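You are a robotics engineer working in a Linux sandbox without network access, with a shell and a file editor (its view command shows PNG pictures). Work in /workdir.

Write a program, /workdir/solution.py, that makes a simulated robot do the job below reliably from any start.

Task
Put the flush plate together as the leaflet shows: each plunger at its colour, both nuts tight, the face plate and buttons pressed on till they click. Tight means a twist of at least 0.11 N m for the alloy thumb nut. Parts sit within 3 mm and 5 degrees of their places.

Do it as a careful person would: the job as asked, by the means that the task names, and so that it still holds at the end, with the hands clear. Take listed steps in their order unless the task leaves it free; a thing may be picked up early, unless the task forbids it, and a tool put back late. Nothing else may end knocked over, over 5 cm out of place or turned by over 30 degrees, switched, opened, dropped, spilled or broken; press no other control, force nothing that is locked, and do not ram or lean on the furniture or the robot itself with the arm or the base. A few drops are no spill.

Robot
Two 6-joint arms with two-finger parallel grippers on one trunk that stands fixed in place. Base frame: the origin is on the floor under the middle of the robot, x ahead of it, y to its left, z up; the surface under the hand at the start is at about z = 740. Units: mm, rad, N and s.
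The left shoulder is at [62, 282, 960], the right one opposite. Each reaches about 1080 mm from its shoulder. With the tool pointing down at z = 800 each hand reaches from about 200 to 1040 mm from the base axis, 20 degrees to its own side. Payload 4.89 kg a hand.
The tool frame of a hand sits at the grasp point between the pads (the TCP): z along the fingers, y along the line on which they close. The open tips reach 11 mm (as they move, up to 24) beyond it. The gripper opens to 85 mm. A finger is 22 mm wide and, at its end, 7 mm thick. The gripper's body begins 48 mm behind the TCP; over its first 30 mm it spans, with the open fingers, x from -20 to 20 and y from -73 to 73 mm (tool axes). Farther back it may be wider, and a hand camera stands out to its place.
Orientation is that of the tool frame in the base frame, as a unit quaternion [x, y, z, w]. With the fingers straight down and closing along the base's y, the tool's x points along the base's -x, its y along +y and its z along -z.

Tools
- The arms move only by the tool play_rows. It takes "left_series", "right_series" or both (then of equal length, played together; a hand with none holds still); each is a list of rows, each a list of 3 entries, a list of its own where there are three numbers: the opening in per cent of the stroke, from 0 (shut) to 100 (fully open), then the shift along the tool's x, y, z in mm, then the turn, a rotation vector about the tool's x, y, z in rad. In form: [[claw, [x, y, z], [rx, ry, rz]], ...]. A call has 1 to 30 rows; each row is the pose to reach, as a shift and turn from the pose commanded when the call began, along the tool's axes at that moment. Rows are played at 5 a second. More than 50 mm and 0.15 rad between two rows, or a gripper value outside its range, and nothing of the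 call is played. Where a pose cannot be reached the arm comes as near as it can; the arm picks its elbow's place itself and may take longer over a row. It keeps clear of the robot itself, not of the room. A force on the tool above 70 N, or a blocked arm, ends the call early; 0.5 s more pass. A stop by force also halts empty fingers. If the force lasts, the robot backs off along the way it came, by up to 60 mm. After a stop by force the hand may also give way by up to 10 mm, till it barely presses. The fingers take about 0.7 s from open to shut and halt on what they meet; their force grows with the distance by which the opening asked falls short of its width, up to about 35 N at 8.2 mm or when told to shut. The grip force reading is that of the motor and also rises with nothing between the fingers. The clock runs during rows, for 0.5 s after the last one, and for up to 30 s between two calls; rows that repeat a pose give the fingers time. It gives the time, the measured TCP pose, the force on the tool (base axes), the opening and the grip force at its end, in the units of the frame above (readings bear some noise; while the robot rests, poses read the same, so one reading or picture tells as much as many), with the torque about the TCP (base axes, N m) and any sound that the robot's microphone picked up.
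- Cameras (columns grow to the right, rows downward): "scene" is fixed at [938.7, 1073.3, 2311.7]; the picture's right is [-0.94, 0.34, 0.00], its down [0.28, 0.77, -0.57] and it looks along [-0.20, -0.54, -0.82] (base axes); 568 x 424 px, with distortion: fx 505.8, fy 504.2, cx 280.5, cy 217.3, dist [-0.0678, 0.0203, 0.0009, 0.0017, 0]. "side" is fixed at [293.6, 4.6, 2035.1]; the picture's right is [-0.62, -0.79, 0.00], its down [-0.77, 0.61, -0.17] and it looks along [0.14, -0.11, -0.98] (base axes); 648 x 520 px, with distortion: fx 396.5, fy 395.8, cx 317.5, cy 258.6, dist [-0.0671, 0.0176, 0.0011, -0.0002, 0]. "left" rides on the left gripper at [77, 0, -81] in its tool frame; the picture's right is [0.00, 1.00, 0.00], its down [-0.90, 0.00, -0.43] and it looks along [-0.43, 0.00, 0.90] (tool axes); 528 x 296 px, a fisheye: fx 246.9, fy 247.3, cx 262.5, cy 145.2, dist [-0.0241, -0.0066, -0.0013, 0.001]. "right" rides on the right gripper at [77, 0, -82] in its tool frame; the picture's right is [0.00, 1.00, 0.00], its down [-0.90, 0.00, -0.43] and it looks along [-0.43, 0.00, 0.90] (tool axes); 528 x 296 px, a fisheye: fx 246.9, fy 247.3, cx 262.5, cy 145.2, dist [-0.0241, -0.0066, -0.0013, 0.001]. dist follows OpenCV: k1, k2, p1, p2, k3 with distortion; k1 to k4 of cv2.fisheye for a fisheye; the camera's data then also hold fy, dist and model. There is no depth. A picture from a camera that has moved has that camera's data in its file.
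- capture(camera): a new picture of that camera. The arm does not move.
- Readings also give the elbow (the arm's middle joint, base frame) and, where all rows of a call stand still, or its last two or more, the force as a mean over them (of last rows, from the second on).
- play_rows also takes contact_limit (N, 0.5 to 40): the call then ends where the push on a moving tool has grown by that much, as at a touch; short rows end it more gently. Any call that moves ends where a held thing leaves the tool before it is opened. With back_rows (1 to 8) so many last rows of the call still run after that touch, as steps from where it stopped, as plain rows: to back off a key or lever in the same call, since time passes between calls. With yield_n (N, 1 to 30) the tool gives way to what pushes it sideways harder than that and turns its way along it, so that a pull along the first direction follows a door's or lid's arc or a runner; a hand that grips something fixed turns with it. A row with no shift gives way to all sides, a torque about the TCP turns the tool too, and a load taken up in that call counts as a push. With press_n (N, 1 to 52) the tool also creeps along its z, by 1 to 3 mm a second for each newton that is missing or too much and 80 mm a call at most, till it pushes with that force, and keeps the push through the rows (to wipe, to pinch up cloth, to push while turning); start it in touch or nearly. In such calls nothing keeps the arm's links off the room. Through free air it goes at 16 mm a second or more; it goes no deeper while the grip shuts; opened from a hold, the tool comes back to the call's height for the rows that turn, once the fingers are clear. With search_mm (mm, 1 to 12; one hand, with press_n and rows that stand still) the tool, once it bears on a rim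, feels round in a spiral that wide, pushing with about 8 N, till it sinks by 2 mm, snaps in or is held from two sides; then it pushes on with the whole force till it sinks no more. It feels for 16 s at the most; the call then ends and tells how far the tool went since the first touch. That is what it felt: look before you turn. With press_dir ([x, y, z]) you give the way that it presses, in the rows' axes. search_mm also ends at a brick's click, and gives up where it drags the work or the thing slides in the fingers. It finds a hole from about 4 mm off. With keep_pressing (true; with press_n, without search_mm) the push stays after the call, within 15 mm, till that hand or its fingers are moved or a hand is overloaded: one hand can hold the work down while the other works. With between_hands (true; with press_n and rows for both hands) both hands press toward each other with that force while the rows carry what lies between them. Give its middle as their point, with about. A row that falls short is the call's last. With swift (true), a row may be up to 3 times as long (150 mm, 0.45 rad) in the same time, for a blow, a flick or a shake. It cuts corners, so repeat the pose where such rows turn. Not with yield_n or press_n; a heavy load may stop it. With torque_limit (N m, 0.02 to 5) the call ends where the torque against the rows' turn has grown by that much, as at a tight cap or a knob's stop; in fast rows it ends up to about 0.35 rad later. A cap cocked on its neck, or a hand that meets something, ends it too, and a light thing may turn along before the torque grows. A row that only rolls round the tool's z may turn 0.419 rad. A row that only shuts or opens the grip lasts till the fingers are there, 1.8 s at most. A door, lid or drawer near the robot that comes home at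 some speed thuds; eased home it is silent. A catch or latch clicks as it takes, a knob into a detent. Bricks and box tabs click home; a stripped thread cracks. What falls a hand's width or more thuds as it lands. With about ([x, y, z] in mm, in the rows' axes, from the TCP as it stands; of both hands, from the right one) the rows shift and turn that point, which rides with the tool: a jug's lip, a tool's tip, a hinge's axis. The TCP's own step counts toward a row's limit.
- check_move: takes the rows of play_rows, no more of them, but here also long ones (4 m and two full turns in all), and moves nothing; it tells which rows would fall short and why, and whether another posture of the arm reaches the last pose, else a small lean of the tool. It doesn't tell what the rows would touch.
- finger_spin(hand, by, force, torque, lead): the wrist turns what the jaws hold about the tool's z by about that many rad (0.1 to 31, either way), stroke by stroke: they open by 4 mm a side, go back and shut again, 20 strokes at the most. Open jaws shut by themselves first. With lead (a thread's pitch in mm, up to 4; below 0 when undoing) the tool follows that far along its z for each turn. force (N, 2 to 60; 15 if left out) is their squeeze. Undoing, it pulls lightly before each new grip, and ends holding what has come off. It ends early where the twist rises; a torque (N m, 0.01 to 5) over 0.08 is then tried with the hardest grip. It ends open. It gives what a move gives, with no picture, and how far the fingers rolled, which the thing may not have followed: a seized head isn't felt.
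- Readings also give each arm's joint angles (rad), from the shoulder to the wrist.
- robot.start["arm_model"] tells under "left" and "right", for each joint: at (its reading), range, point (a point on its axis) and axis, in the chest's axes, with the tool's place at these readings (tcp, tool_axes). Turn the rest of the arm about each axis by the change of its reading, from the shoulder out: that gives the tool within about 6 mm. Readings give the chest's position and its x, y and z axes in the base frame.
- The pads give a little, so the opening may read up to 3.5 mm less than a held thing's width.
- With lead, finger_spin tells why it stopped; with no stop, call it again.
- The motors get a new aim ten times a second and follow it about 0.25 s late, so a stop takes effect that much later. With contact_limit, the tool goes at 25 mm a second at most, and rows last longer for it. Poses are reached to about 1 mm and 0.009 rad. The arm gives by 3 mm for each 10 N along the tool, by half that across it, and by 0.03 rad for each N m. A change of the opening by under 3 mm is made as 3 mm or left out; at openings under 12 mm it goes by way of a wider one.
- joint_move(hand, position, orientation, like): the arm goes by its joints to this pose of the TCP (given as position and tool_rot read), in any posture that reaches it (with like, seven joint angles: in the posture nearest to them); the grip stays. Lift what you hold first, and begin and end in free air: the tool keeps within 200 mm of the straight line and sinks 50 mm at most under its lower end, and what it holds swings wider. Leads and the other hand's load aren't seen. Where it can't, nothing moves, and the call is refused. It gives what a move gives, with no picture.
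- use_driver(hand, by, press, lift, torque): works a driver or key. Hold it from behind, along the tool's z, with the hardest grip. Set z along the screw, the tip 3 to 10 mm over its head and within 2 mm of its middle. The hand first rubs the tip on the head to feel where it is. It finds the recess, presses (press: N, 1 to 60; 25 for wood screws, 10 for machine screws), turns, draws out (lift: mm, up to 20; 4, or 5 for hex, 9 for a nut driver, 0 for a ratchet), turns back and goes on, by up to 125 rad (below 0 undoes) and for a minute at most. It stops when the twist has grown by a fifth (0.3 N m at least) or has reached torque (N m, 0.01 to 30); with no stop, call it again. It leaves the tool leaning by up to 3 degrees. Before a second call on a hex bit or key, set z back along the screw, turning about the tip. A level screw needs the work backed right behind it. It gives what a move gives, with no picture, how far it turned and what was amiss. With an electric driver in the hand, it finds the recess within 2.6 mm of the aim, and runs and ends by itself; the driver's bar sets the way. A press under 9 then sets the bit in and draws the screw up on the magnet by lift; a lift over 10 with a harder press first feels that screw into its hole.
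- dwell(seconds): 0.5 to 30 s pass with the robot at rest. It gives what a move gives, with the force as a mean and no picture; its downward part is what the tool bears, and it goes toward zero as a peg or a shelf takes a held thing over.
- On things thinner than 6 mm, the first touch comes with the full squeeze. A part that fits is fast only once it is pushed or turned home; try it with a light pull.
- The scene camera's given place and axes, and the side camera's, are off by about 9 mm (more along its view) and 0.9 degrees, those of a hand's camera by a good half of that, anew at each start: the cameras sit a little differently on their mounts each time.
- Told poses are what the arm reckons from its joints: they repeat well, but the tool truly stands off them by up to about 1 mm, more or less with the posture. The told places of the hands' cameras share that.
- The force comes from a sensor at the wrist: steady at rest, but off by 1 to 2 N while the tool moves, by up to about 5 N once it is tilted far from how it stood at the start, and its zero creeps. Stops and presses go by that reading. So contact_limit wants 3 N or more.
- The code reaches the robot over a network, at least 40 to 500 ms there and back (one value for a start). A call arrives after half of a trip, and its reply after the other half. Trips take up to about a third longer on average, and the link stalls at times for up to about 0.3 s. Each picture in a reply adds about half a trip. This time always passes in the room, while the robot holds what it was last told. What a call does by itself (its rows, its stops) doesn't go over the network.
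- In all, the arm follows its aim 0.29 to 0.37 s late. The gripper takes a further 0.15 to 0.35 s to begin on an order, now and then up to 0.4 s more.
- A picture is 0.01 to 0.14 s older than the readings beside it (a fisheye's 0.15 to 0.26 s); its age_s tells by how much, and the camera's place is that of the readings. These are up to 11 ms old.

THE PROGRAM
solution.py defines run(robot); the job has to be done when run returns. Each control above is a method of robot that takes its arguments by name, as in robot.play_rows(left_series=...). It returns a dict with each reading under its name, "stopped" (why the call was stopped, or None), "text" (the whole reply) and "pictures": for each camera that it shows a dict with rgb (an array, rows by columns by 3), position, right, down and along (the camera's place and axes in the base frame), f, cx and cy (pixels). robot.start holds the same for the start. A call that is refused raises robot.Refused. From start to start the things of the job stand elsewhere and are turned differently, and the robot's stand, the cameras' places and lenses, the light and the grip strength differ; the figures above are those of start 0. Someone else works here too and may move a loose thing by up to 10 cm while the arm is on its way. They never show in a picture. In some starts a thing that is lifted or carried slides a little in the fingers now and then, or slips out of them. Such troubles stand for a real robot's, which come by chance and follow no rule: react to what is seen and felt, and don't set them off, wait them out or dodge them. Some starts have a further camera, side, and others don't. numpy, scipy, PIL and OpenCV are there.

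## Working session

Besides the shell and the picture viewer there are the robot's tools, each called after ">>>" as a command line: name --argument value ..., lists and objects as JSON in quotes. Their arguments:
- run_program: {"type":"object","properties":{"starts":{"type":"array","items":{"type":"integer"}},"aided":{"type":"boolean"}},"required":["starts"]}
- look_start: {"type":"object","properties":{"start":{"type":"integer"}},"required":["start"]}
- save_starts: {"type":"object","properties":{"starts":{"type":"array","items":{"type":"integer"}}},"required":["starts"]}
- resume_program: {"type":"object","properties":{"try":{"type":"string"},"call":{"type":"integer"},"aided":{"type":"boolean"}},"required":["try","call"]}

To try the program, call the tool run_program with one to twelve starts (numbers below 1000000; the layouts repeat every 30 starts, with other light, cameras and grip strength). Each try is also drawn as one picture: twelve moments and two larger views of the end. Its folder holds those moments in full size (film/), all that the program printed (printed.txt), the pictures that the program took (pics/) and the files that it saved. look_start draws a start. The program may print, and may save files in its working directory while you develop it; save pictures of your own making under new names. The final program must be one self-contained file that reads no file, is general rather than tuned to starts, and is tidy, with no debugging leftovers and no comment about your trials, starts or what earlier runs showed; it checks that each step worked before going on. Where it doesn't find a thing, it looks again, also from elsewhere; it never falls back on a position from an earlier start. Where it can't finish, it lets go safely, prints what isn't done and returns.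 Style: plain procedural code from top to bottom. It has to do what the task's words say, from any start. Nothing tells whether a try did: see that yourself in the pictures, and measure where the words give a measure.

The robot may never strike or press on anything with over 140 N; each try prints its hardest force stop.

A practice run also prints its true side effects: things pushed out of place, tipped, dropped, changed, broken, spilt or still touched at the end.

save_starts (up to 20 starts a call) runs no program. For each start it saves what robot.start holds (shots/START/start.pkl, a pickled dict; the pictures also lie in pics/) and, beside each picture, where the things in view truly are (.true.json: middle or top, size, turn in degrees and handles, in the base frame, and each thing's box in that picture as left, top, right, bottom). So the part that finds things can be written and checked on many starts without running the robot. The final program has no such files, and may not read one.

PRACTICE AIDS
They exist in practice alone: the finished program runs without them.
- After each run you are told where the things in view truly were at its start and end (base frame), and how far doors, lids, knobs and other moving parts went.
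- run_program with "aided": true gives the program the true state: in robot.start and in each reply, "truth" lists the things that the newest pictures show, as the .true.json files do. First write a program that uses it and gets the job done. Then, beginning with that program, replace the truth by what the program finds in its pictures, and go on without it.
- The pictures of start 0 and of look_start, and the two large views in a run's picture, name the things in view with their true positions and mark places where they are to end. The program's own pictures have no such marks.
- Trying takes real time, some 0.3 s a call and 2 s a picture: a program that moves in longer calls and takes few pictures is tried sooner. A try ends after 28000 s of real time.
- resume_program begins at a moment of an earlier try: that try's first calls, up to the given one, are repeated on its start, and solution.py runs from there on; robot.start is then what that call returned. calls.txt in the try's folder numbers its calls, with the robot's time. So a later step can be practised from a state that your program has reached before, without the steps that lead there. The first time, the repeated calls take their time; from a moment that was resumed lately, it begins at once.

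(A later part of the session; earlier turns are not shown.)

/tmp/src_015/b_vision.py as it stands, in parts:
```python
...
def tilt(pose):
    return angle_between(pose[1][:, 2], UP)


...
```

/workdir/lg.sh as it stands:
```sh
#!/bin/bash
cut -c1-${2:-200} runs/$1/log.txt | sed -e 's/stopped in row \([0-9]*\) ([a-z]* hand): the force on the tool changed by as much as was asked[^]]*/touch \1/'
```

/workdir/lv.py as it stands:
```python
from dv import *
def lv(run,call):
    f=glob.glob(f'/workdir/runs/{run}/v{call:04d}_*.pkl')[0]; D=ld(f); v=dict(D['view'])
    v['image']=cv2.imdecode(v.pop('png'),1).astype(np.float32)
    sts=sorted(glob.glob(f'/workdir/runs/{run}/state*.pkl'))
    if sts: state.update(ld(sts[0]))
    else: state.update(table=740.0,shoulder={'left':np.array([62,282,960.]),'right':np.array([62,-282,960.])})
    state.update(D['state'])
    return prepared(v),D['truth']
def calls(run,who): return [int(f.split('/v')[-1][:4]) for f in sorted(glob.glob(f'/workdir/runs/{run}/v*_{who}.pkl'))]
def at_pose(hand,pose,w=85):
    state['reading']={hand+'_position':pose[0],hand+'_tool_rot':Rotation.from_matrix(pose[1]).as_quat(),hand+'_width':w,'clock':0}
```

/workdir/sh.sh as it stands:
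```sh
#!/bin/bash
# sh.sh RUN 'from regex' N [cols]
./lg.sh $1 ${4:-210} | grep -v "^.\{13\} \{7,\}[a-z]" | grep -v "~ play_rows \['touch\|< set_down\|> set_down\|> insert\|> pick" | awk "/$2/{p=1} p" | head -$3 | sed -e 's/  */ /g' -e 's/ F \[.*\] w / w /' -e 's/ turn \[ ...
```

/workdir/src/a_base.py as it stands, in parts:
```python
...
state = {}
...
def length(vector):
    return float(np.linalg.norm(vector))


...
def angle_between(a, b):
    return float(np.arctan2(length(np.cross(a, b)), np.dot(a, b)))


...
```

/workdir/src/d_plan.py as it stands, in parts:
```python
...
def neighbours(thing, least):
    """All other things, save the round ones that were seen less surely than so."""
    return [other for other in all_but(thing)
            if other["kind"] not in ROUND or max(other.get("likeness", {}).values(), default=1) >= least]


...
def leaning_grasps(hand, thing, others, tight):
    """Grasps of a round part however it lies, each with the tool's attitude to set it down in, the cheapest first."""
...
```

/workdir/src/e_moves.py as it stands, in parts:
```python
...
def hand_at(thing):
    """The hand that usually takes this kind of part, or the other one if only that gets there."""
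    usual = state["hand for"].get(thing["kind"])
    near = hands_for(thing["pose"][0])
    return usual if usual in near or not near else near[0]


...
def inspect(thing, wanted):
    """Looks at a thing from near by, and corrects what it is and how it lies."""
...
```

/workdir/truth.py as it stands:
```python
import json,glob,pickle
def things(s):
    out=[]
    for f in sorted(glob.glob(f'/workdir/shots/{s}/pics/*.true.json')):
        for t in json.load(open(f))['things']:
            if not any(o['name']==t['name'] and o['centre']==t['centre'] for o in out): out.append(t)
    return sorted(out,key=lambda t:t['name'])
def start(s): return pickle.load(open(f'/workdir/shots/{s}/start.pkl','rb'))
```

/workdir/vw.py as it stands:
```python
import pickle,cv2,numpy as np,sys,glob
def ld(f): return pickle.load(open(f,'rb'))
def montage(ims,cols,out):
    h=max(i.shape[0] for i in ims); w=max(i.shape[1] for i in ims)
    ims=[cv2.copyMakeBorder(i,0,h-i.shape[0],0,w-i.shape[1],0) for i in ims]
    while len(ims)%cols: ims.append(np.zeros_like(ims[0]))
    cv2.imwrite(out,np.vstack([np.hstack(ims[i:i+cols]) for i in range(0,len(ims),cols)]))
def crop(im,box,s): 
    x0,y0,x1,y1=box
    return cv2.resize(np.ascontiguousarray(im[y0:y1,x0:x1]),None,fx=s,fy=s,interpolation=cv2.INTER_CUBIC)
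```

```bash
cd /workdir && cat > t22.py <<'E'
from lv import *
import dv,re
def restore(r,c,kind):
    """state as at the inspection that ended with call c"""
    cs=[k for k in calls(r,'close_views') if k<=c][-3:]
    V=[lv(r,k) for k in cs]; v,T=V[-1]
    l=[l for l in open(f'runs/{r}/log.txt') if f' c{c} ' in l and 'inspect' in l][0]
    p=np.array([float(x) for x in re.search(r'\[(.*?)\]',l).group(1).split()])
    thing=min(state['things'],key=lambda t:length(t['pose'][0]-p)+1000*(kind not in t['likeness']))
    dv.close_views=lambda *a:[x[0] for x in V]
    inspect(thing,kind)
    hand=hand_at(thing); at_pose(hand,v['tool'])
    return hand,thing,[x[0] for x in V],T
if __name__=='__main__':
  for r,c,kind in (('017_start199',301,'nut'),):
    hand,thing,V,T=restore(r,c,kind)
    print(thing['pose'][0],[(t['kind'],(t['pose'][0]-thing['pose'][0]).round(),{k:round(x,2) for k,x in t.get('likeness',{}).items()}) for t in state['things'] if length(t['pose'][0]-thing['pose'][0])<250])
    for tight,least in ((False,0),(True,0),(True,0.5)):
        P=leaning_grasps(hand,thing,neighbours(thing,least),tight)
        print([(round(p['price'],2),round(tilt((0,-p['tool'][1])),2),round(tilt((0,-p['ending'])),2)) for p in P[:40:3]], len(P), sorted({round(angle_between(p['tool'][1][:,2],p['ending'][:,2]),2) for p in P}))
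    P=[p for p in P if angle_between(p['tool'][1][:,2],p['ending'][:,2])>1]; print([round(p['price'],2) for p in P])
E
python3 t22.py; ./sh.sh 017_start185 'INJECTED FLIP' 400 200 | grep -v "fix_frame True" | head -24; ./sh.sh 017_start183 'INJECTED DROP nut' 400 200 | grep -v "fix_frame True" | grep "inspect\|plan" | head
```

```text
[565.4  435.83 754.24] [('board', array([ 99., -98., -14.]), {}), ('holder', array([  75., -174.,    5.]), {'spring': 0.55, 'nut': 0.43, 'holder': 0.72}), ('holder', array([ 80., -25.,   5.]), {'spring': 0.55, 'nut': 0.47, 'holder': 0.7}), ('nut', array([0., 0., 0.]), {'spring': 0.22, 'nut': 0.71, 'holder': 0.22})]
[(np.float64(4.5), 0.0, 0.0), (np.float64(4.5), 0.0, 0.0), (np.float64(4.5), 0.0, 0.0), (np.float64(4.5), 0.0, 0.0), (np.float64(4.57), 0.09, 0.09), (np.float64(4.57), 0.09, 0.09), (np.float64(4.57), 0.09, 0.09), (np.float64(4.57), 0.09, 0.09), (np.float64(4.57), 0.09, 0.09), (np.float64(4.57), 0.09, 0.09), (np.float64(4.57), 0.09, 0.09), (np.float64(4.57), 0.09, 0.09), (np.float64(4.67), 0.18, 0.18), (np.float64(4.67), 0.18, 0.18)] 245 [0.0]
[(np.float64(4.5), 0.0, 0.0), (np.float64(4.5), 0.0, 0.0), (np.float64(4.5), 0.0, 0.0), (np.float64(4.5), 0.0, 0.0), (np.float64(4.57), 0.09, 0.09), (np.float64(4.57), 0.09, 0.09), (np.float64(4.57), 0.09, 0.09), (np.float64(4.57), 0.09, 0.09), (np.float64(4.57), 0.09, 0.09), (np.float64(4.57), 0.09, 0.09), (np.float64(4.57), 0.09, 0.09), (np.float64(4.57), 0.09, 0.09), (np.float64(4.67), 0.18, 0.18), (np.float64(4.67), 0.18, 0.18)] 247 [0.0]
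[(np.float64(4.5), 0.0, 0.0), (np.float64(4.5), 0.0, 0.0), (np.float64(4.5), 0.0, 0.0), (np.float64(4.5), 0.0, 0.0), (np.float64(4.57), 0.09, 0.09), (np.float64(4.57), 0.09, 0.09), (np.float64(4.57), 0.09, 0.09), (np.float64(4.57), 0.09, 0.09), (np.float64(4.57), 0.09, 0.09), (np.float64(4.57), 0.09, 0.09), (np.float64(4.57), 0.09, 0.09), (np.float64(4.57), 0.09, 0.09), (np.float64(4.67), 0.18, 0.18), (np.float64(4.67), 0.18, 0.18)] 247 [0.0]
[]
 913.1 c336 INJECTED FLIP
 913.1 c336 < best_plan 1 price 3.52 lean 45 end -45 width 41.6 take 58 direct None 
 927.4 c340 < lower gap -0.2 off [0.25, -0.28] w 58.0 
 930.1 c342 < pick True w 42.0 support 0.44 shift [-0.46, 0.2, 0.07] turn [0.0, -0.0, -0.0] 
 938.0 c344 < lower gap 0.9 off [0.79, 0.24] w 42.0 
 948.4 c352 < inspect small button [ 593.7 -301. 770.4] tilt 90.5 yaw -175.8 {'large button': 0.23, 'small button': 0.55} [est-true [0.7 0. 0.4] tilt 90 yaw -82] 
 948.4 c352 < best_plan 1 price 2.04 lean 45 end -45 width 41.6 take 58 direct None 
 958.5 c355 < lower gap 0.5 off [0.07, 0.39] w 58.0 
 961.9 c357 < pick True w 41.5 support 0.55 shift [0.07, 0.03, 0.12] turn [0.0, 0.0, -0.0] 
 969.1 c359 < lower gap 1.4 off [1.16, -0.65] w 41.5 
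 979.2 c367 < inspect small button [ 609.1 -303.7 759.8] tilt 0.0 yaw -0.0 {'large button': 0.17, 'small button': 0.7} [est-true [0.1 0.3 0.8] tilt 180 yaw -179] 
 979.2 c367 < best_plan 1 price 0.01 lean 0 end 0 width 41.6 take 58 direct True 
 985.9 c370 < lower gap 0.1 off [0.21, -0.18] w 58.3 
 989.3 c372 < pick True w 42.0 support 0.71 shift [-0.08, -0.33, 0.15] turn [0.0, 0.0, 0.0] 
 992.4 c374 < seen_in_hand True support 0.78 shift [-0.38, -0.11, 0.42] turn [-0.0, 0.47, 0.0] [est-true [-0.8 0.9 0.7] tilt 180 yaw 179] v0374_insert.pkl 
 994.4 c375 < lower gap 7.7 off [-0.22, 0.55] w 42.0 
 995.7 c377 < seen_in_hand True support 0.79 shift [-0.41, -0.11, 0.42] turn [-0.0, 0.53, -0.0] [est-true [-0.7 1.1 0.9] tilt 180 yaw 179] v0377_insert.pkl 
 998.0 c378 < lower gap 7.9 off [0.28, -0.35] w 42.0 
 999.3 c380 < seen_in_hand True support 0.79 shift [-0.39, -0.14, 0.41] turn [-0.0, 0.37, 0.0] [est-true [-0.4 1.2 1.1] tilt 180 yaw 179] v0380_insert.pkl 
 1001.4 c381 < lower gap 8.2 off [0.28, -0.38] w 42.0 
 1002.7 c383 < seen_in_hand True support 0.79 shift [-0.41, -0.11, 0.39] turn [-0.0, 0.49, 0.0] [est-true [-0.6 0.7 1.2] tilt 179 yaw 179] v0383_insert.pkl 
 1004.8 c384 < lower gap 10.0 off [0.28, 0.03] w 42.0 
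 1006.1 c386 < seen_in_hand True support 0.79 shift [-0.39, -0.11, 0.42] turn [-0.0, 0.46, 0.0] [est-true [-0.4 0.7 1.6] tilt 179 yaw 179] v0386_insert.pkl 
 1008.4 c387 < lower gap 8.2 off [-0.46, -0.05] w 42.0 
 744.7 c304 < inspect nut [822.6 -0.3 749.2] tilt 89.8 yaw -54.9 {'spring': 0.23, 'nut': 0.55, 'holder': 0.23} [est-true [-0.4 -0.3 -0.8] tilt 90 yaw -54] 
 744.7 c304 < best_plan 1 price 3.70 lean -5 end -5 width 11.0 take 28 direct None 
 771.5 c319 < inspect nut [779.7 110.4 749.8] tilt 89.0 yaw -52.6 {'spring': 0.2, 'nut': 0.53, 'holder': 0.21} [est-true [-0.3 0.4 -0.2] tilt 90 yaw -55] 
 771.5 c319 < best_plan 1 price 2.96 lean -5 end 55 width 19.6 take 35 direct None 
 807.1 c336 < inspect nut [780.5 114.3 745.7] tilt 0.0 yaw -0.1 {'spring': 0.19, 'nut': 0.74, 'holder': 0.22} [est-true [-0.5 -0.7 0.7] tilt 0 yaw -117] 
 807.1 c336 < best_plan 1 price 0.01 lean 0 end 0 width 19.6 take 35 direct True 
 998.0 c361 < inspect plate [ 728.4 -363.4 754.9] tilt 0.0 yaw -97.2 {'plate': 0.82} [est-true [ 0.4 0.6 -0.1] tilt 0 yaw -97] 
 1005.2 c366 < best_plan 1 price 0.16 lean -0 end -0 width 37.6 take 60 direct True 
 1042.2 c386 < inspect large button [ 558.2 -223. 759. ] tilt 0.0 yaw -0.0 {'large button': 0.57, 'small button': 0.25} [est-true [ 0.2 1. -0. ] tilt 0 yaw 74] 
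 1042.2 c386 < best_plan 1 price 0.12 lean -0 end -0 width 58.0 take 74 direct True 
```

```bash
cd /workdir; ls; wc -l src/*.py; cat build.py; cat ed.py
```

```text
build.py
collect.py
devhooks.py
devlib.py
dv.py
ed.py
ev.sh
explore1.py
explore2.py
explore3.py
explore4.py
explore5.py
explore6.py
explore7.py
explore8.py
geo.py
inject.py
lg.sh
lv.py
mkres.py
pics
res.py
runs
sh.sh
shots
solution.py
src
st.py
start0
t1.py
t10.py
t11.py
t12.py
t13.py
t14.py
t15.py
t16.py
t17.py
t18.py
t19.py
t2.py
t20.py
t21.py
t22.py
t3.py
t4.py
t5.py
t6.py
t7.py
t8.py
t9.py
truth.py
v
vw.py
  244 src/a_base.py
  294 src/b_vision.py
  286 src/c_survey.py
  240 src/d_plan.py
  268 src/e_moves.py
  292 src/f_job.py
 1624 total
import glob,sys
s=''.join(open(f).read() for f in sorted(glob.glob('/workdir/src/[a-y]_*.py')))
mode=sys.argv[1] if len(sys.argv)>1 else 'dev'
if mode!='final':
    s+=open('/workdir/devhooks.py').read()
    s+='RESUME = %r\n'%(open(sys.argv[2],'rb').read() if len(sys.argv)>2 and sys.argv[2].endswith('.pkl') else None)
    for f in sys.argv[2:]:
        if f.endswith('.py'): s+='\n'+open(f).read()
compile(s,'solution.py','exec'); open('/workdir/solution.py','w').write(s); print(mode,len(s.splitlines()),'lines')
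def sub(f,a,b,n=1):
    s=open(f).read(); assert s.count(a)>=1,(f,a); assert n!=1 or s.count(a)==1,(f,a,s.count(a)); open(f,'w').write(s.replace(a,b))
def fn(f,name,text):
    """replace a top-level function"""
    import re
    s=open(f).read(); a=s.index('def '+name+'('); m=re.search(r'\n\n\n|\n*\Z',s[a:]); open(f,'w').write(s[:a]+text.strip('\n')+s[a+m.start():])
A,B,C,D,E,F=['src/'+n for n in ('a_base.py','b_vision.py','c_survey.py','d_plan.py','e_moves.py','f_job.py')]
```

```bash
cd /workdir; cat src/a_base.py
```

```text
from itertools import product

import cv2
import numpy as np
from scipy import ndimage
from scipy.spatial.transform import Rotation

UP = np.array([0.0, 0.0, 1.0])
DOWN = np.diag([-1.0, 1.0, -1.0])
SIDE = {"left": 1, "right": -1}
STROKE = 85.0
CARRY = 125.0
state = {}


# ---------------------------------------------------------------- geometry

def turn(vector):
    return Rotation.from_rotvec(vector).as_matrix()


def turn_vector(matrix):
    return Rotation.from_matrix(matrix).as_rotvec()


def yawed(angle):
    return turn([0, 0, angle])


def length(vector):
    return float(np.linalg.norm(vector))


def unit(vector):
    return np.asarray(vector, float) / (length(vector) + 1e-12)


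def wrapped(angle):
    return (angle + np.pi) % (2 * np.pi) - np.pi


def angle_between(a, b):
    return float(np.arctan2(length(np.cross(a, b)), np.dot(a, b)))


def swing(a, b):
    """The least turn that brings direction a to direction b."""
    axis = np.cross(a, b)
    return turn(unit(axis if length(axis) > 1e-9 else [1, 0, 0]) * angle_between(a, b))


def compose(a, b):
    """A pose is a pair: position and rotation matrix."""
    return a[0] + a[1] @ b[0], a[1] @ b[1]


def inverse(a):
    return -a[1].T @ a[0], a[1].T


def placed(pose, points):
    return np.asarray(points, float) @ pose[1].T + pose[0]


def raised(pose, height):
    return pose[0] + height * UP, pose[1]


def at_height(pose, z):
    return raised(pose, z - pose[0][2])


# ---------------------------------------------------------------- arms

def note(reply):
    state["reading"] = reply
    state["clicked"] |= any(line.startswith("heard") and ("snap" in line or "click" in line)
                            for line in reply["text"].splitlines())
    return reply


def measured(hand):
    reading = state["reading"]
    return (np.array(reading[hand + "_position"], float),
            Rotation.from_quat(reading[hand + "_tool_rot"]).as_matrix())


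def width(hand):
    return state["reading"][hand + "_width"]


def tip_depth(opening):
    """How far the finger tips reach beyond the TCP at this opening."""
    return float(np.interp(opening, [0, 17, 34, 46, 59, 72, 85], [23.8, 24.2, 23.0, 21.3, 18.9, 15.4, 10.7]))


def posture(hand, pose):
    """The arm's bearing, its stretch, the roll of its last joint and its wrist centres."""
    position, rotation = pose
    shoulder = state["shoulder"][hand]
    wrist = position - 242 * rotation[:, 2]
    out = wrist - shoulder
    bearing = np.arctan2(out[1], out[0]) + SIDE[hand] * np.arcsin(133.3 / max(134.0, length(out[:2])))
    across = np.array([-np.sin(bearing), np.cos(bearing), 0])
    link = unit(np.cross(rotation[:, 2], across))
    middle = wrist - 100 * link
    inner = middle + SIDE[hand] * 133.3 * across
    roll = np.arctan2(np.cross(link, rotation[:, 0]) @ rotation[:, 2], -link @ rotation[:, 0])
    return {"bearing": bearing, "stretch": length(inner - shoulder), "roll": roll,
            "wrists": np.array([wrist, middle, inner]), "sideways": abs(rotation[:, 2] @ across)}


def reachable(hand, pose, spare=6.0):
    arm = posture(hand, pose)
    return 190 < arm["stretch"] < 816 - spare and abs(arm["roll"]) < 2.98 and arm["sideways"] < 0.9


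def upright_tool(hand, position, roll=0.0):
    """The fingers straight down, rolled by so much from the middle of the last joint's range."""
    position = np.array(position, float)
    return position, yawed(posture(hand, (position, DOWN))["bearing"] + roll) @ DOWN


def lean_and_yaw(hand, pose):
    """A tool's lean and its yaw, the latter counted the way that the last joint can turn."""
    lean = swing(-UP, pose[1][:, 2])
    level = lean.T @ pose[1] @ DOWN
    arm = posture(hand, pose)
    near = arm["bearing"] + arm["roll"]
    return turn_vector(lean), near + wrapped(np.arctan2(level[1, 0], level[0, 0]) - near)


def poses_between(hand, a, b, step):
    lean_a, yaw_a = lean_and_yaw(hand, a)
    lean_b, yaw_b = lean_and_yaw(hand, b)
    shift, lean, yaw = length(b[0] - a[0]), length(lean_b - lean_a), abs(yaw_b - yaw_a)
    only_roll = shift < 1e-6 and lean < 1e-6
    count = max(1, int(np.ceil(yaw / 0.41 if only_roll else max(shift / step, (lean + yaw) / 0.145))))
    return [(a[0] + s * (b[0] - a[0]),
             turn(lean_a + s * (lean_b - lean_a)) @ yawed(yaw_a + s * (yaw_b - yaw_a)) @ DOWN)
            for s in np.arange(1, count + 1) / count]


def play(hand, poses, **options):
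    """Plays poses as rows, in as many calls as they need."""
    while True:
        poses, rows = poses_between(hand, measured(hand), poses[0], 48.1) + poses[1:], []
        for pose in poses[:30]:
            shift, rotation = compose(inverse(measured(hand)), pose)
            if rows and length(turn_vector(rotation)) > 2.7:
                break
            rows.append([100 * state["opening"][hand] / STROKE, shift.tolist(), turn_vector(rotation).tolist()])
        reply = note(state["robot"].play_rows(**{hand + "_series": rows}, **options))
        if reply["stopped"] or len(rows) == len(poses) or not is_at(hand, poses[len(rows) - 1], 3.0):
            return reply
        poses = poses[len(rows):]


def is_at(hand, pose, leeway=1.0):
    shift, rotation = compose(inverse(measured(hand)), pose)
    return length(shift) < 5 * leeway and length(turn_vector(rotation)) < 0.04 * leeway


def move(hand, *goals, step=48.0, rest=0, **options):
    poses, last = [], measured(hand)
    for goal in goals:
        poses += poses_between(hand, last, goal, step)
        last = goal
    return play(hand, poses + [last] * rest, **options)


def grip(hand, opening):
    opening = float(np.clip(opening, 0, STROKE))
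    if opening != state["opening"][hand]:
        state["opening"][hand] = opening
        play(hand, [measured(hand)])


def within_reach(hand, pose):
    """The pose, drawn toward the shoulder as far as needed."""
    toward = unit((state["shoulder"][hand] - pose[0]) * [1, 1, 0])
    for shift in range(0, 400, 2):
        if posture(hand, (pose[0] + shift * toward, pose[1]))["stretch"] < 810:
            break
    return pose[0] + shift * toward, pose[1]


def travel(hand, goal, height=CARRY, by_way_of=None):
    """Goes up to a height above the table, across and down to the goal, and tells whether it got there."""
    here = measured(hand)
    top, over = (within_reach(hand, at_height(pose, max(pose[0][2], state["table"] + height)))
                 for pose in (here, goal))
    goals = [top] if top[0][2] > here[0][2] + 2 else []
    if by_way_of is not None:
        goals.append((np.array([*by_way_of, top[0][2]]), top[1]))
    last = goals[-1] if goals else here
    lean, yaw = lean_and_yaw(hand, last)
    missing = lean_and_yaw(hand, over)[1] - yaw
    extra = np.sign(missing) * max(0.0, abs(missing) - 0.145 * length(over[0] - last[0]) / 48)
    if abs(extra) > 0.3 and by_way_of is None:
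        goals.append((last[0], turn(lean) @ yawed(yaw + extra) @ DOWN))
    if over[0][2] > goal[0][2] + 2:
        goals.append(over)
    return not move(hand, *goals, goal, rest=1)["stopped"] and is_at(hand, goal, 2.0)


def park(hand):
    goal = upright_tool(hand, state["shoulder"][hand] + [400, SIDE[hand] * 90, 30])
    if not is_at(hand, goal, 4.0):
        travel(hand, goal, 150)


def begin(robot):
    start = robot.start
    state.clear()
    state.update(robot=robot, reading=start, table=740.0, opening={}, shoulder={}, mount={}, held=None,
                 things=[], mounted=[], lost=set(), frame=None, leaflet=None, surveys=0, stale=False, clicked=False)
    for hand in SIDE:
        base = np.array(start["arm_model"][hand]["point"][0])
        state["shoulder"][hand] = np.array(start["chest position"]) + base @ np.array(start["chest axes"])
        state["opening"][hand] = STROKE
        picture = start["pictures"][hand]
        state["mount"][hand] = (camera_axes(picture).T @ (picture["position"] - measured(hand)[0]), np.eye(3))


# ---------------------------------------------------------------- cameras

def camera_axes(picture):
    return turn(turn_vector(np.array([picture["right"], picture["down"], picture["along"]]).T))


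def look(hand):
    picture = state["robot"].capture(camera=hand)["pictures"][hand]
    return prepared({"hand": hand, "image": picture["rgb"].astype(np.float32), "told": camera_axes(picture),
                     "tool": measured(hand), "opening": width(hand), "dist": np.array(picture["dist"]),
                     "focal": np.array([picture["f"], picture["fy"]]),
                     "middle": np.array([picture["cx"], picture["cy"]])})


def aiming(hand, target, distance, roll=0.0, lean=0.0):
    """A tool pose with the target in the middle of the picture; a lean over 0 looks more from the side."""
    rotation = upright_tool(hand, target, roll)[1] @ turn([0, -lean, 0])
    eye = np.array(target, float) - distance * rotation @ [-0.43, 0, 0.90]
    return within_reach(hand, (eye - rotation @ [77, 0, -81], rotation))
```

```bash
cd /workdir; cat src/b_vision.py
```

```text
def eye(view, mount=None):
    offset, twist = mount or state["mount"][view["hand"]]
    return view["tool"][0] + view["told"] @ offset, view["told"] @ twist


def pixels(view, points, mount=None):
    position, axes = eye(view, mount)
    local = (points - position) @ axes
    radius = np.hypot(local[..., 0], local[..., 1]) + 1e-9
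    angle = np.minimum(np.arctan2(radius, local[..., 2]), 1.6)
    bent = angle * np.polyval([*view["dist"][::-1], 1.0], angle * angle)
    return view["middle"] + view["focal"] * local[..., :2] * (bent / radius)[..., None]


def sampled(image, places):
    places = places.astype(np.float32)
    return cv2.remap(image, places[..., 0], places[..., 1], cv2.INTER_LINEAR)


def block(x, y, z, spacing):
    return np.array(np.meshgrid(*[np.linspace(a, b, 2 + int(abs(b - a) / spacing)) for a, b in (x, y, z)])
                    ).reshape(3, -1).T


def finger_pieces(opening):
    """Pads and links of both fingers as convex clouds of points in the tool frame."""
    inner, tip = opening / 2, tip_depth(opening)
    sections = [(11, (inner, tip), (inner + 7.5, tip), (inner, tip - 38), (inner + 8, tip - 38), 2.5),
                (7.5, (inner + 6, tip - 5), (inner + 13.5, tip - 6), (inner + 6, tip - 40), (inner + 14, tip - 40), 5),
                (20, (inner + 1, tip - 38), (inner + 28, tip - 43), (6, -78), (72, -70), 7)]
    pieces = []
    for half, a, b, c, d, spacing in sections:
        x, s, t = block((-half, half), (0, 22), (0, 38), spacing).T / np.array([[1], [22], [38]])
        y, z = np.array([a, b, c, d]).T @ [(1 - s) * (1 - t), s * (1 - t), (1 - s) * t, s * t]
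        pieces += [np.c_[x, y, z], np.c_[x, -y, z]]
    return pieces


def without(view, clouds, margin=2):
    """The view with the convex clouds of points blanked out."""
    hidden = np.zeros(view["clear"].shape, np.uint8)
    for cloud in clouds:
        cv2.fillConvexPoly(hidden, cv2.convexHull(np.round(pixels(view, cloud)).astype(np.int32)), 1)
    hidden = cv2.dilate(hidden, np.ones((2 * margin + 1,) * 2, np.uint8))
    return {**view, "clear": view["clear"] * (1 - hidden)}


def past_fingers(view, margin=2):
    return without(view, [placed(view["tool"], piece) for piece in finger_pieces(view["opening"])], margin)


def prepared(view):
    """Adds to a view which pixels lie within the lens's circle, and the colour of the wood in it."""
    image = view["image"]
    lines, columns = np.indices(image.shape[:2])
    lit = cv2.blur(image.max(axis=2), (3, 3)) > 9
    lit |= np.hypot(columns - view["middle"][0], lines - view["middle"][1]) < view["focal"][0]
    clear = cv2.erode(lit.astype(np.uint8), np.ones((7, 7), np.uint8), borderValue=0)
    warmth = (image[..., 0] - image[..., 2]) / (image[..., 0] + image[..., 2] + 20)
    wood = np.median(image[warmth >= min(0.11, np.percentile(warmth, 90))], axis=0)
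    return {**view, "clear": clear, "wood": np.maximum(wood, 20)}


# ---------------------------------------------------------------- shapes
# A shape is given about its middle. Cylinders: x, y, radius, bottom, top. Boxes: half length, half width,
# bottom, top. Circles (holes and dots): x, y, radius, z, and whether they face up or down.

POSTS = [(x, y, 5.9, 4.0, 54.5) for x in (-100, 100) for y in (-62, 62)]
STUDS = [(x, 0, radius, 4.0, top) for x in (-92, 92) for radius, top in ((8.0, 35.0), (2.5, 53.5))]
SLEEVES = [(x, 0, 9.7, 4.0, 22.0) for x in (-45, 45)]
DOTS = {"blue": (-45, -52, 8.0, 5.0, 1), "green": (45, -52, 8.0, 5.0, 1)}
PLUNGER = {"cylinders": [(0, 0, 6.0, -23.0, -1.6), (0, 0, 15.0, -1.6, 1.0), (0, 0, 6.9, 1.0, 22.5)]}
SHAPES = {
    "spring": {"cylinders": [(0, 0, 12.75, -12.0, 12.0)],
               "circles": [(0, 0, 11.0, 12.6, 1), (0, 0, 11.0, -12.6, -1)]},
    "blue plunger": PLUNGER,
    "green plunger": PLUNGER,
    "nut": {"cylinders": [(0, 0, 9.8, -5.5, 5.5)], "circles": [(0, 0, 2.6, 5.5, 1), (0, 0, 3.8, -5.5, -1)]},
    "large button": {"cylinders": [(0, 0, 28.7, -9.5, 9.1)]},
    "small button": {"cylinders": [(0, 0, 20.7, -9.5, 9.1)]},
    "holder": {"cylinders": [(0, 0, 14.0, -10.0, 10.0)], "circles": [(0, 0, 6.7, 10.0, 1)]},
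    "bar": {"boxes": [(104.0, 16.0, -3.7, 3.8)],
            "circles": [(x, 0, r, 3.8, 1) for x, r in ((-92, 2.9), (-45, 7.6), (45, 7.6), (92, 2.9))]},
    "plate": {"boxes": [(122.0, 82.5, 1.5, 6.0)], "circles": [(-45, 0, 29.5, 6.0, 1), (45, 0, 21.5, 6.0, 1)]},
    "board": {"boxes": [(132.0, 147.0, 8.9, 9.0)]},
    "frame": {"boxes": [(116.0, 76.9, 0.0, 16.0)], "cylinders": POSTS + SLEEVES,
              "circles": [*DOTS.values(), (-45, 0, 6.5, 22.0, 1), (45, 0, 6.5, 22.0, 1)]},
}


def ring(x, y, radius, z):
    count = int(np.clip(3.5 * radius, 16, 56))
    angle = (np.arange(count) + 0.5) * 2 * np.pi / count
    out = np.c_[np.cos(angle), np.sin(angle), np.zeros(count)]
    return radius * out + [x, y, z], out[:, [1, 0, 2]] * [-1, 1, 0], out


def stroke(a, b, spacing):
    count = max(1, int(length(b - a) / spacing))
    return a + np.outer((np.arange(count) + 0.5) / count, b - a), np.tile(unit(b - a), (count, 1))


def outline(shape, viewpoint):
    """Points and directions of the edges that are seen from a viewpoint, all in the shape's frame."""
    edges = []
    for x, y, radius, bottom, top in shape.get("cylinders", []):
        for z, facing in ((top, 1), (bottom, -1)):
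            points, along, out = ring(x, y, radius, z)
            seen = (np.sum((viewpoint - points) * out, axis=1) > 0) | (facing * (viewpoint[2] - z) > 0)
            edges.append((points[seen], along[seen]))
        away = viewpoint[:2] - [x, y]
        if length(away) > 1.5 * radius:
            for angle in np.arctan2(away[1], away[0]) + np.arccos(radius / length(away)) * np.array([-1, 1]):
                foot = np.array([x + radius * np.cos(angle), y + radius * np.sin(angle), bottom])
                edges.append(stroke(foot, foot + (top - bottom) * UP, 2.5))
    for x, y, radius, z, facing in shape.get("circles", []):
        if facing * unit(viewpoint - [x, y, z])[2] > 0.25:
            edges.append(ring(x, y, radius, z)[:2])
    for half_x, half_y, bottom, top in shape.get("boxes", []):
        corners = np.array([[1, -1, 0], [1, 1, 0], [-1, 1, 0], [-1, -1, 0]]) * [half_x, half_y, 0]
        for a, b in zip(corners, np.roll(corners, -1, axis=0)):
            edges.append(stroke(a + top * UP, b + top * UP, 5.0))
            if unit(viewpoint - a) @ unit(a + b) > 0 and top - bottom > 1:
                edges.append(stroke(a + bottom * UP, b + bottom * UP, 5.0))
    points, along = (np.concatenate(part) for part in zip(*edges))
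    sight = viewpoint - points
    seen = np.ones(len(points), bool)
    for x, y, radius, bottom, top in shape.get("cylinders", []):
        ends = np.sort((np.array([[bottom + 0.2], [top - 0.2]]) - points[:, 2]) / (sight[:, 2] + 1e-9), axis=0)
        offset = points[:, :2] - [x, y]
        nearest = -np.sum(offset * sight[:, :2], axis=1) / (np.sum(sight[:, :2] ** 2, axis=1) + 1e-9)
        nearest = np.clip(nearest, np.maximum(ends[0], 0), np.maximum(ends[1], 0))
        seen &= (ends[1] < 0) | (np.linalg.norm(offset + nearest[:, None] * sight[:, :2], axis=1) > radius - 0.3)
    return points[seen], along[seen]


def drums(cylinders):
    return [np.concatenate([ring(x, y, radius, z)[0] for z in ends]) for x, y, radius, *ends in cylinders]


def hoops(circles, bottom):
    """The walls of holes, in short pieces."""
    rims = [np.stack([ring(x, y, radius, z)[0] for z in (bottom, top)], axis=1) for x, y, radius, top, _ in circles]
    return [np.roll(rim, -k, axis=0)[:5].reshape(-1, 3) for rim in rims for k in range(0, len(rim), 4)]


def walls(half_x, half_y, *ends):
    return [wall for side in (-1, 1) for wall in (
        block((-half_x, half_x), (side * (half_y - 3), side * half_y), ends, 20),
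        block((side * (half_x - 3), side * half_x), (-half_y, half_y), ends, 20))]


def pieces(kind):
    """The room that a thing takes up, as convex clouds of points in its own frame."""
    if kind == "frame":
        return [block((-116, 116), (-77, 77), (0, 4), 20)] + walls(116, 77, 0, 16) + drums(POSTS + STUDS + SLEEVES)
    boxes = {"bar": (104, 16, -4, 4), "plate": (122, 82.5, -6, 6), "board": (135, 150, 0, 9)}
    if kind in boxes:
        half_x, half_y, *ends = boxes[kind]
        return [block((-half_x, half_x), (-half_y, half_y), ends, 10)]
    return drums(SHAPES[kind]["cylinders"])


def clouds(kind, pose):
    return [placed(pose, piece) for piece in pieces(kind)]


# ---------------------------------------------------------------- fitting shapes to pictures

def drawn(view, shape, pose):
    """A shape's edge points in its own frame and in the picture, with their normals there."""
    points, along = outline(shape, placed(inverse(pose), eye(view)[0]))
    places = pixels(view, placed(pose, points))
    along = pixels(view, placed(pose, points + 0.1 * along)) - places
    along /= np.linalg.norm(along, axis=1, keepdims=True) + 1e-12
    return points, places, along[:, ::-1] * [1, -1]


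def edges_near(view, shape, pose, reach):
    """Looks for an edge within reach (pixels) across each point of the outline."""
    points, places, normals = drawn(view, shape, pose)
    seen = sampled(view["clear"], places[None])[0] > 0
    points, places, normals = points[seen], places[seen], normals[seen]
    if not seen.any():
        return points, places, normals, np.zeros(0), np.zeros(0)
    steps = np.arange(-reach - 1.25, reach + 1.3, 0.25)
    lines = places[:, None] + steps[:, None] * normals[:, None]
    along = normals[:, None, ::-1] * [1, -1]
    profile = sum(sampled(view["image"], lines + k * along) for k in (-0.8, 0, 0.8)) / 3
    slope = np.linalg.norm(profile[:, 6:] - profile[:, :-6], axis=2)
    steps = steps[5:-5]
    before, here, after = slope[:, :-4], slope[:, 2:-2], slope[:, 4:]
    peaks = here * ((here >= slope[:, 1:-3]) & (here >= slope[:, 3:-1]))
    best = np.arange(len(points)), np.argmax(peaks * (1 - 0.5 * (steps / reach) ** 2), axis=1)
    bend = np.minimum(before[best] - 2 * here[best] + after[best], -1e-3)
    offset = steps[best[1]] + np.clip(0.25 * (before[best] - after[best]) / bend, -0.25, 0.25)
    contrast = peaks[best] / (np.linalg.norm(profile, axis=2).mean(axis=1) + 100)
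    return points, places + offset[:, None] * normals, normals, contrast ** 2 / (contrast ** 2 + 0.06 ** 2), offset


def support(views, shape, pose):
    """The share of the visible outline that lies on edges."""
    found = [edges_near(view, shape, pose, 2.0)[3:] for view in views]
    strength, offset = (np.concatenate(part) for part in zip(*found))
    return float(np.sum(strength * np.exp(-offset ** 2 / 1.5)) / (len(offset) + 5))


def fit(views, shape, pose, slack, reaches=(3.0, 2.0, 1.5, 1.5), calibrate=False):
    """Moves a shape onto the edges in the views, within a slack of shift and turn along its own axes.

    With calibrate, the place of the camera on its hand is adjusted together with it."""
    hand = views[0]["hand"]
    mount = state["mount"][hand]
    scale = np.array([*slack, *([8.0] * 3 + [0.02] * 3 if calibrate else [0.0] * 6)])
    free = np.flatnonzero(scale)
    change = np.zeros(12)

    def changed(values):
        d = values * scale
        camera = (mount[0] + d[6:9], mount[1] @ turn(d[9:])) if calibrate else None
        return compose(pose, (d[:3], turn(d[3:6]))), camera

    def misses(values):
        there, camera = changed(values)
        return np.concatenate([np.sum((pixels(view, placed(there, points), camera) - places) * normals, axis=1)
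                               for view, (points, places, normals, _, _) in zip(views, found)])

    for reach in reaches:
        found = [edges_near(view, shape, changed(change)[0], reach) for view in views]
        strength = np.concatenate([edges[3] for edges in found])
        miss = misses(change)
        slopes = np.array([misses(change + 1e-3 * np.eye(12)[k]) - miss for k in free]).T / 1e-3
        step = np.zeros(len(free))
        for _ in range(5):
            weights = strength / (1 + ((miss + slopes @ step) / (0.35 * reach)) ** 2)
            step = -np.linalg.solve(slopes.T * weights @ slopes + np.eye(len(free)),
                                    slopes.T @ (weights * miss) + change[free])
        change[free] += step
        state["mount"][hand] = changed(change)[1] or mount
    return changed(change)[0]


def with_edges(view, blur):
    """Adds to a view, for eight directions, how surely an edge runs across that direction at each pixel."""
    image = cv2.GaussianBlur(view["image"], (0, 0), 0.6)
    level = np.linalg.norm(image, axis=2) + 100
    dx, dy = (cv2.Sobel(image, cv2.CV_32F, *order, scale=1 / 8) for order in ((1, 0), (0, 1)))
    slopes = [np.linalg.norm(np.cos(a) * dx + np.sin(a) * dy, axis=2) / level for a in np.arange(8) * np.pi / 8]
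    maps = []
    for k in range(8):
        excess = np.maximum(slopes[k] - 1.3 * slopes[k - 4], 0) ** 2
        sure = np.where(view["clear"] > 0, excess / (excess + 0.03 ** 2), 0.15).astype(np.float32)
        maps.append(cv2.GaussianBlur(sure, (0, 0), blur))
    return {**view, "edges": np.array(maps)}


def directions(spacing, most_tilt):
    """Straight up and rings of tilted directions about it."""
    found = []
    for tilt in np.arange(0, most_tilt + 1e-6, spacing):
        count = max(1, int(round(2 * np.pi * np.sin(tilt) / spacing)))
        found += [yawed(2 * np.pi * k / count) @ [np.sin(tilt), 0, np.cos(tilt)] for k in range(count)]
    return found


def best_shift(views, shape, pose, shifts):
    """The shift of the pose that lays its outline best on edges, and how well."""
    total = np.zeros(len(shifts))
    for view in views:
        sure = view["edges"]
        _, places, normals = drawn(view, shape, pose)
        every = 1 + len(places) // 70
        places, normals = places[::every], normals[::every]
        moved = pixels(view, pose[0] + shifts) - pixels(view, pose[0])
        column, line = (np.clip(places[:, k] + moved[:, k, None] + 0.5, 0, sure.shape[2 - k] - 1).astype(int)
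                        for k in range(2))
        heading = np.round(np.arctan2(normals[:, 1], normals[:, 0]) * 8 / np.pi).astype(int) % 8
        total += sure[heading, line, column].mean(axis=1)
    return total.max() / len(views), (pose[0] + shifts[total.argmax()], pose[1])


def standing_height(kind, rotation):
    """How high a thing's middle is above what it rests on."""
    return -float(np.min(np.concatenate(pieces(kind)) @ rotation[2]))


def tilt(pose):
    return angle_between(pose[1][:, 2], UP)


def levelled(pose):
    return pose[0], swing(pose[1][:, 2], UP) @ pose[1]
```

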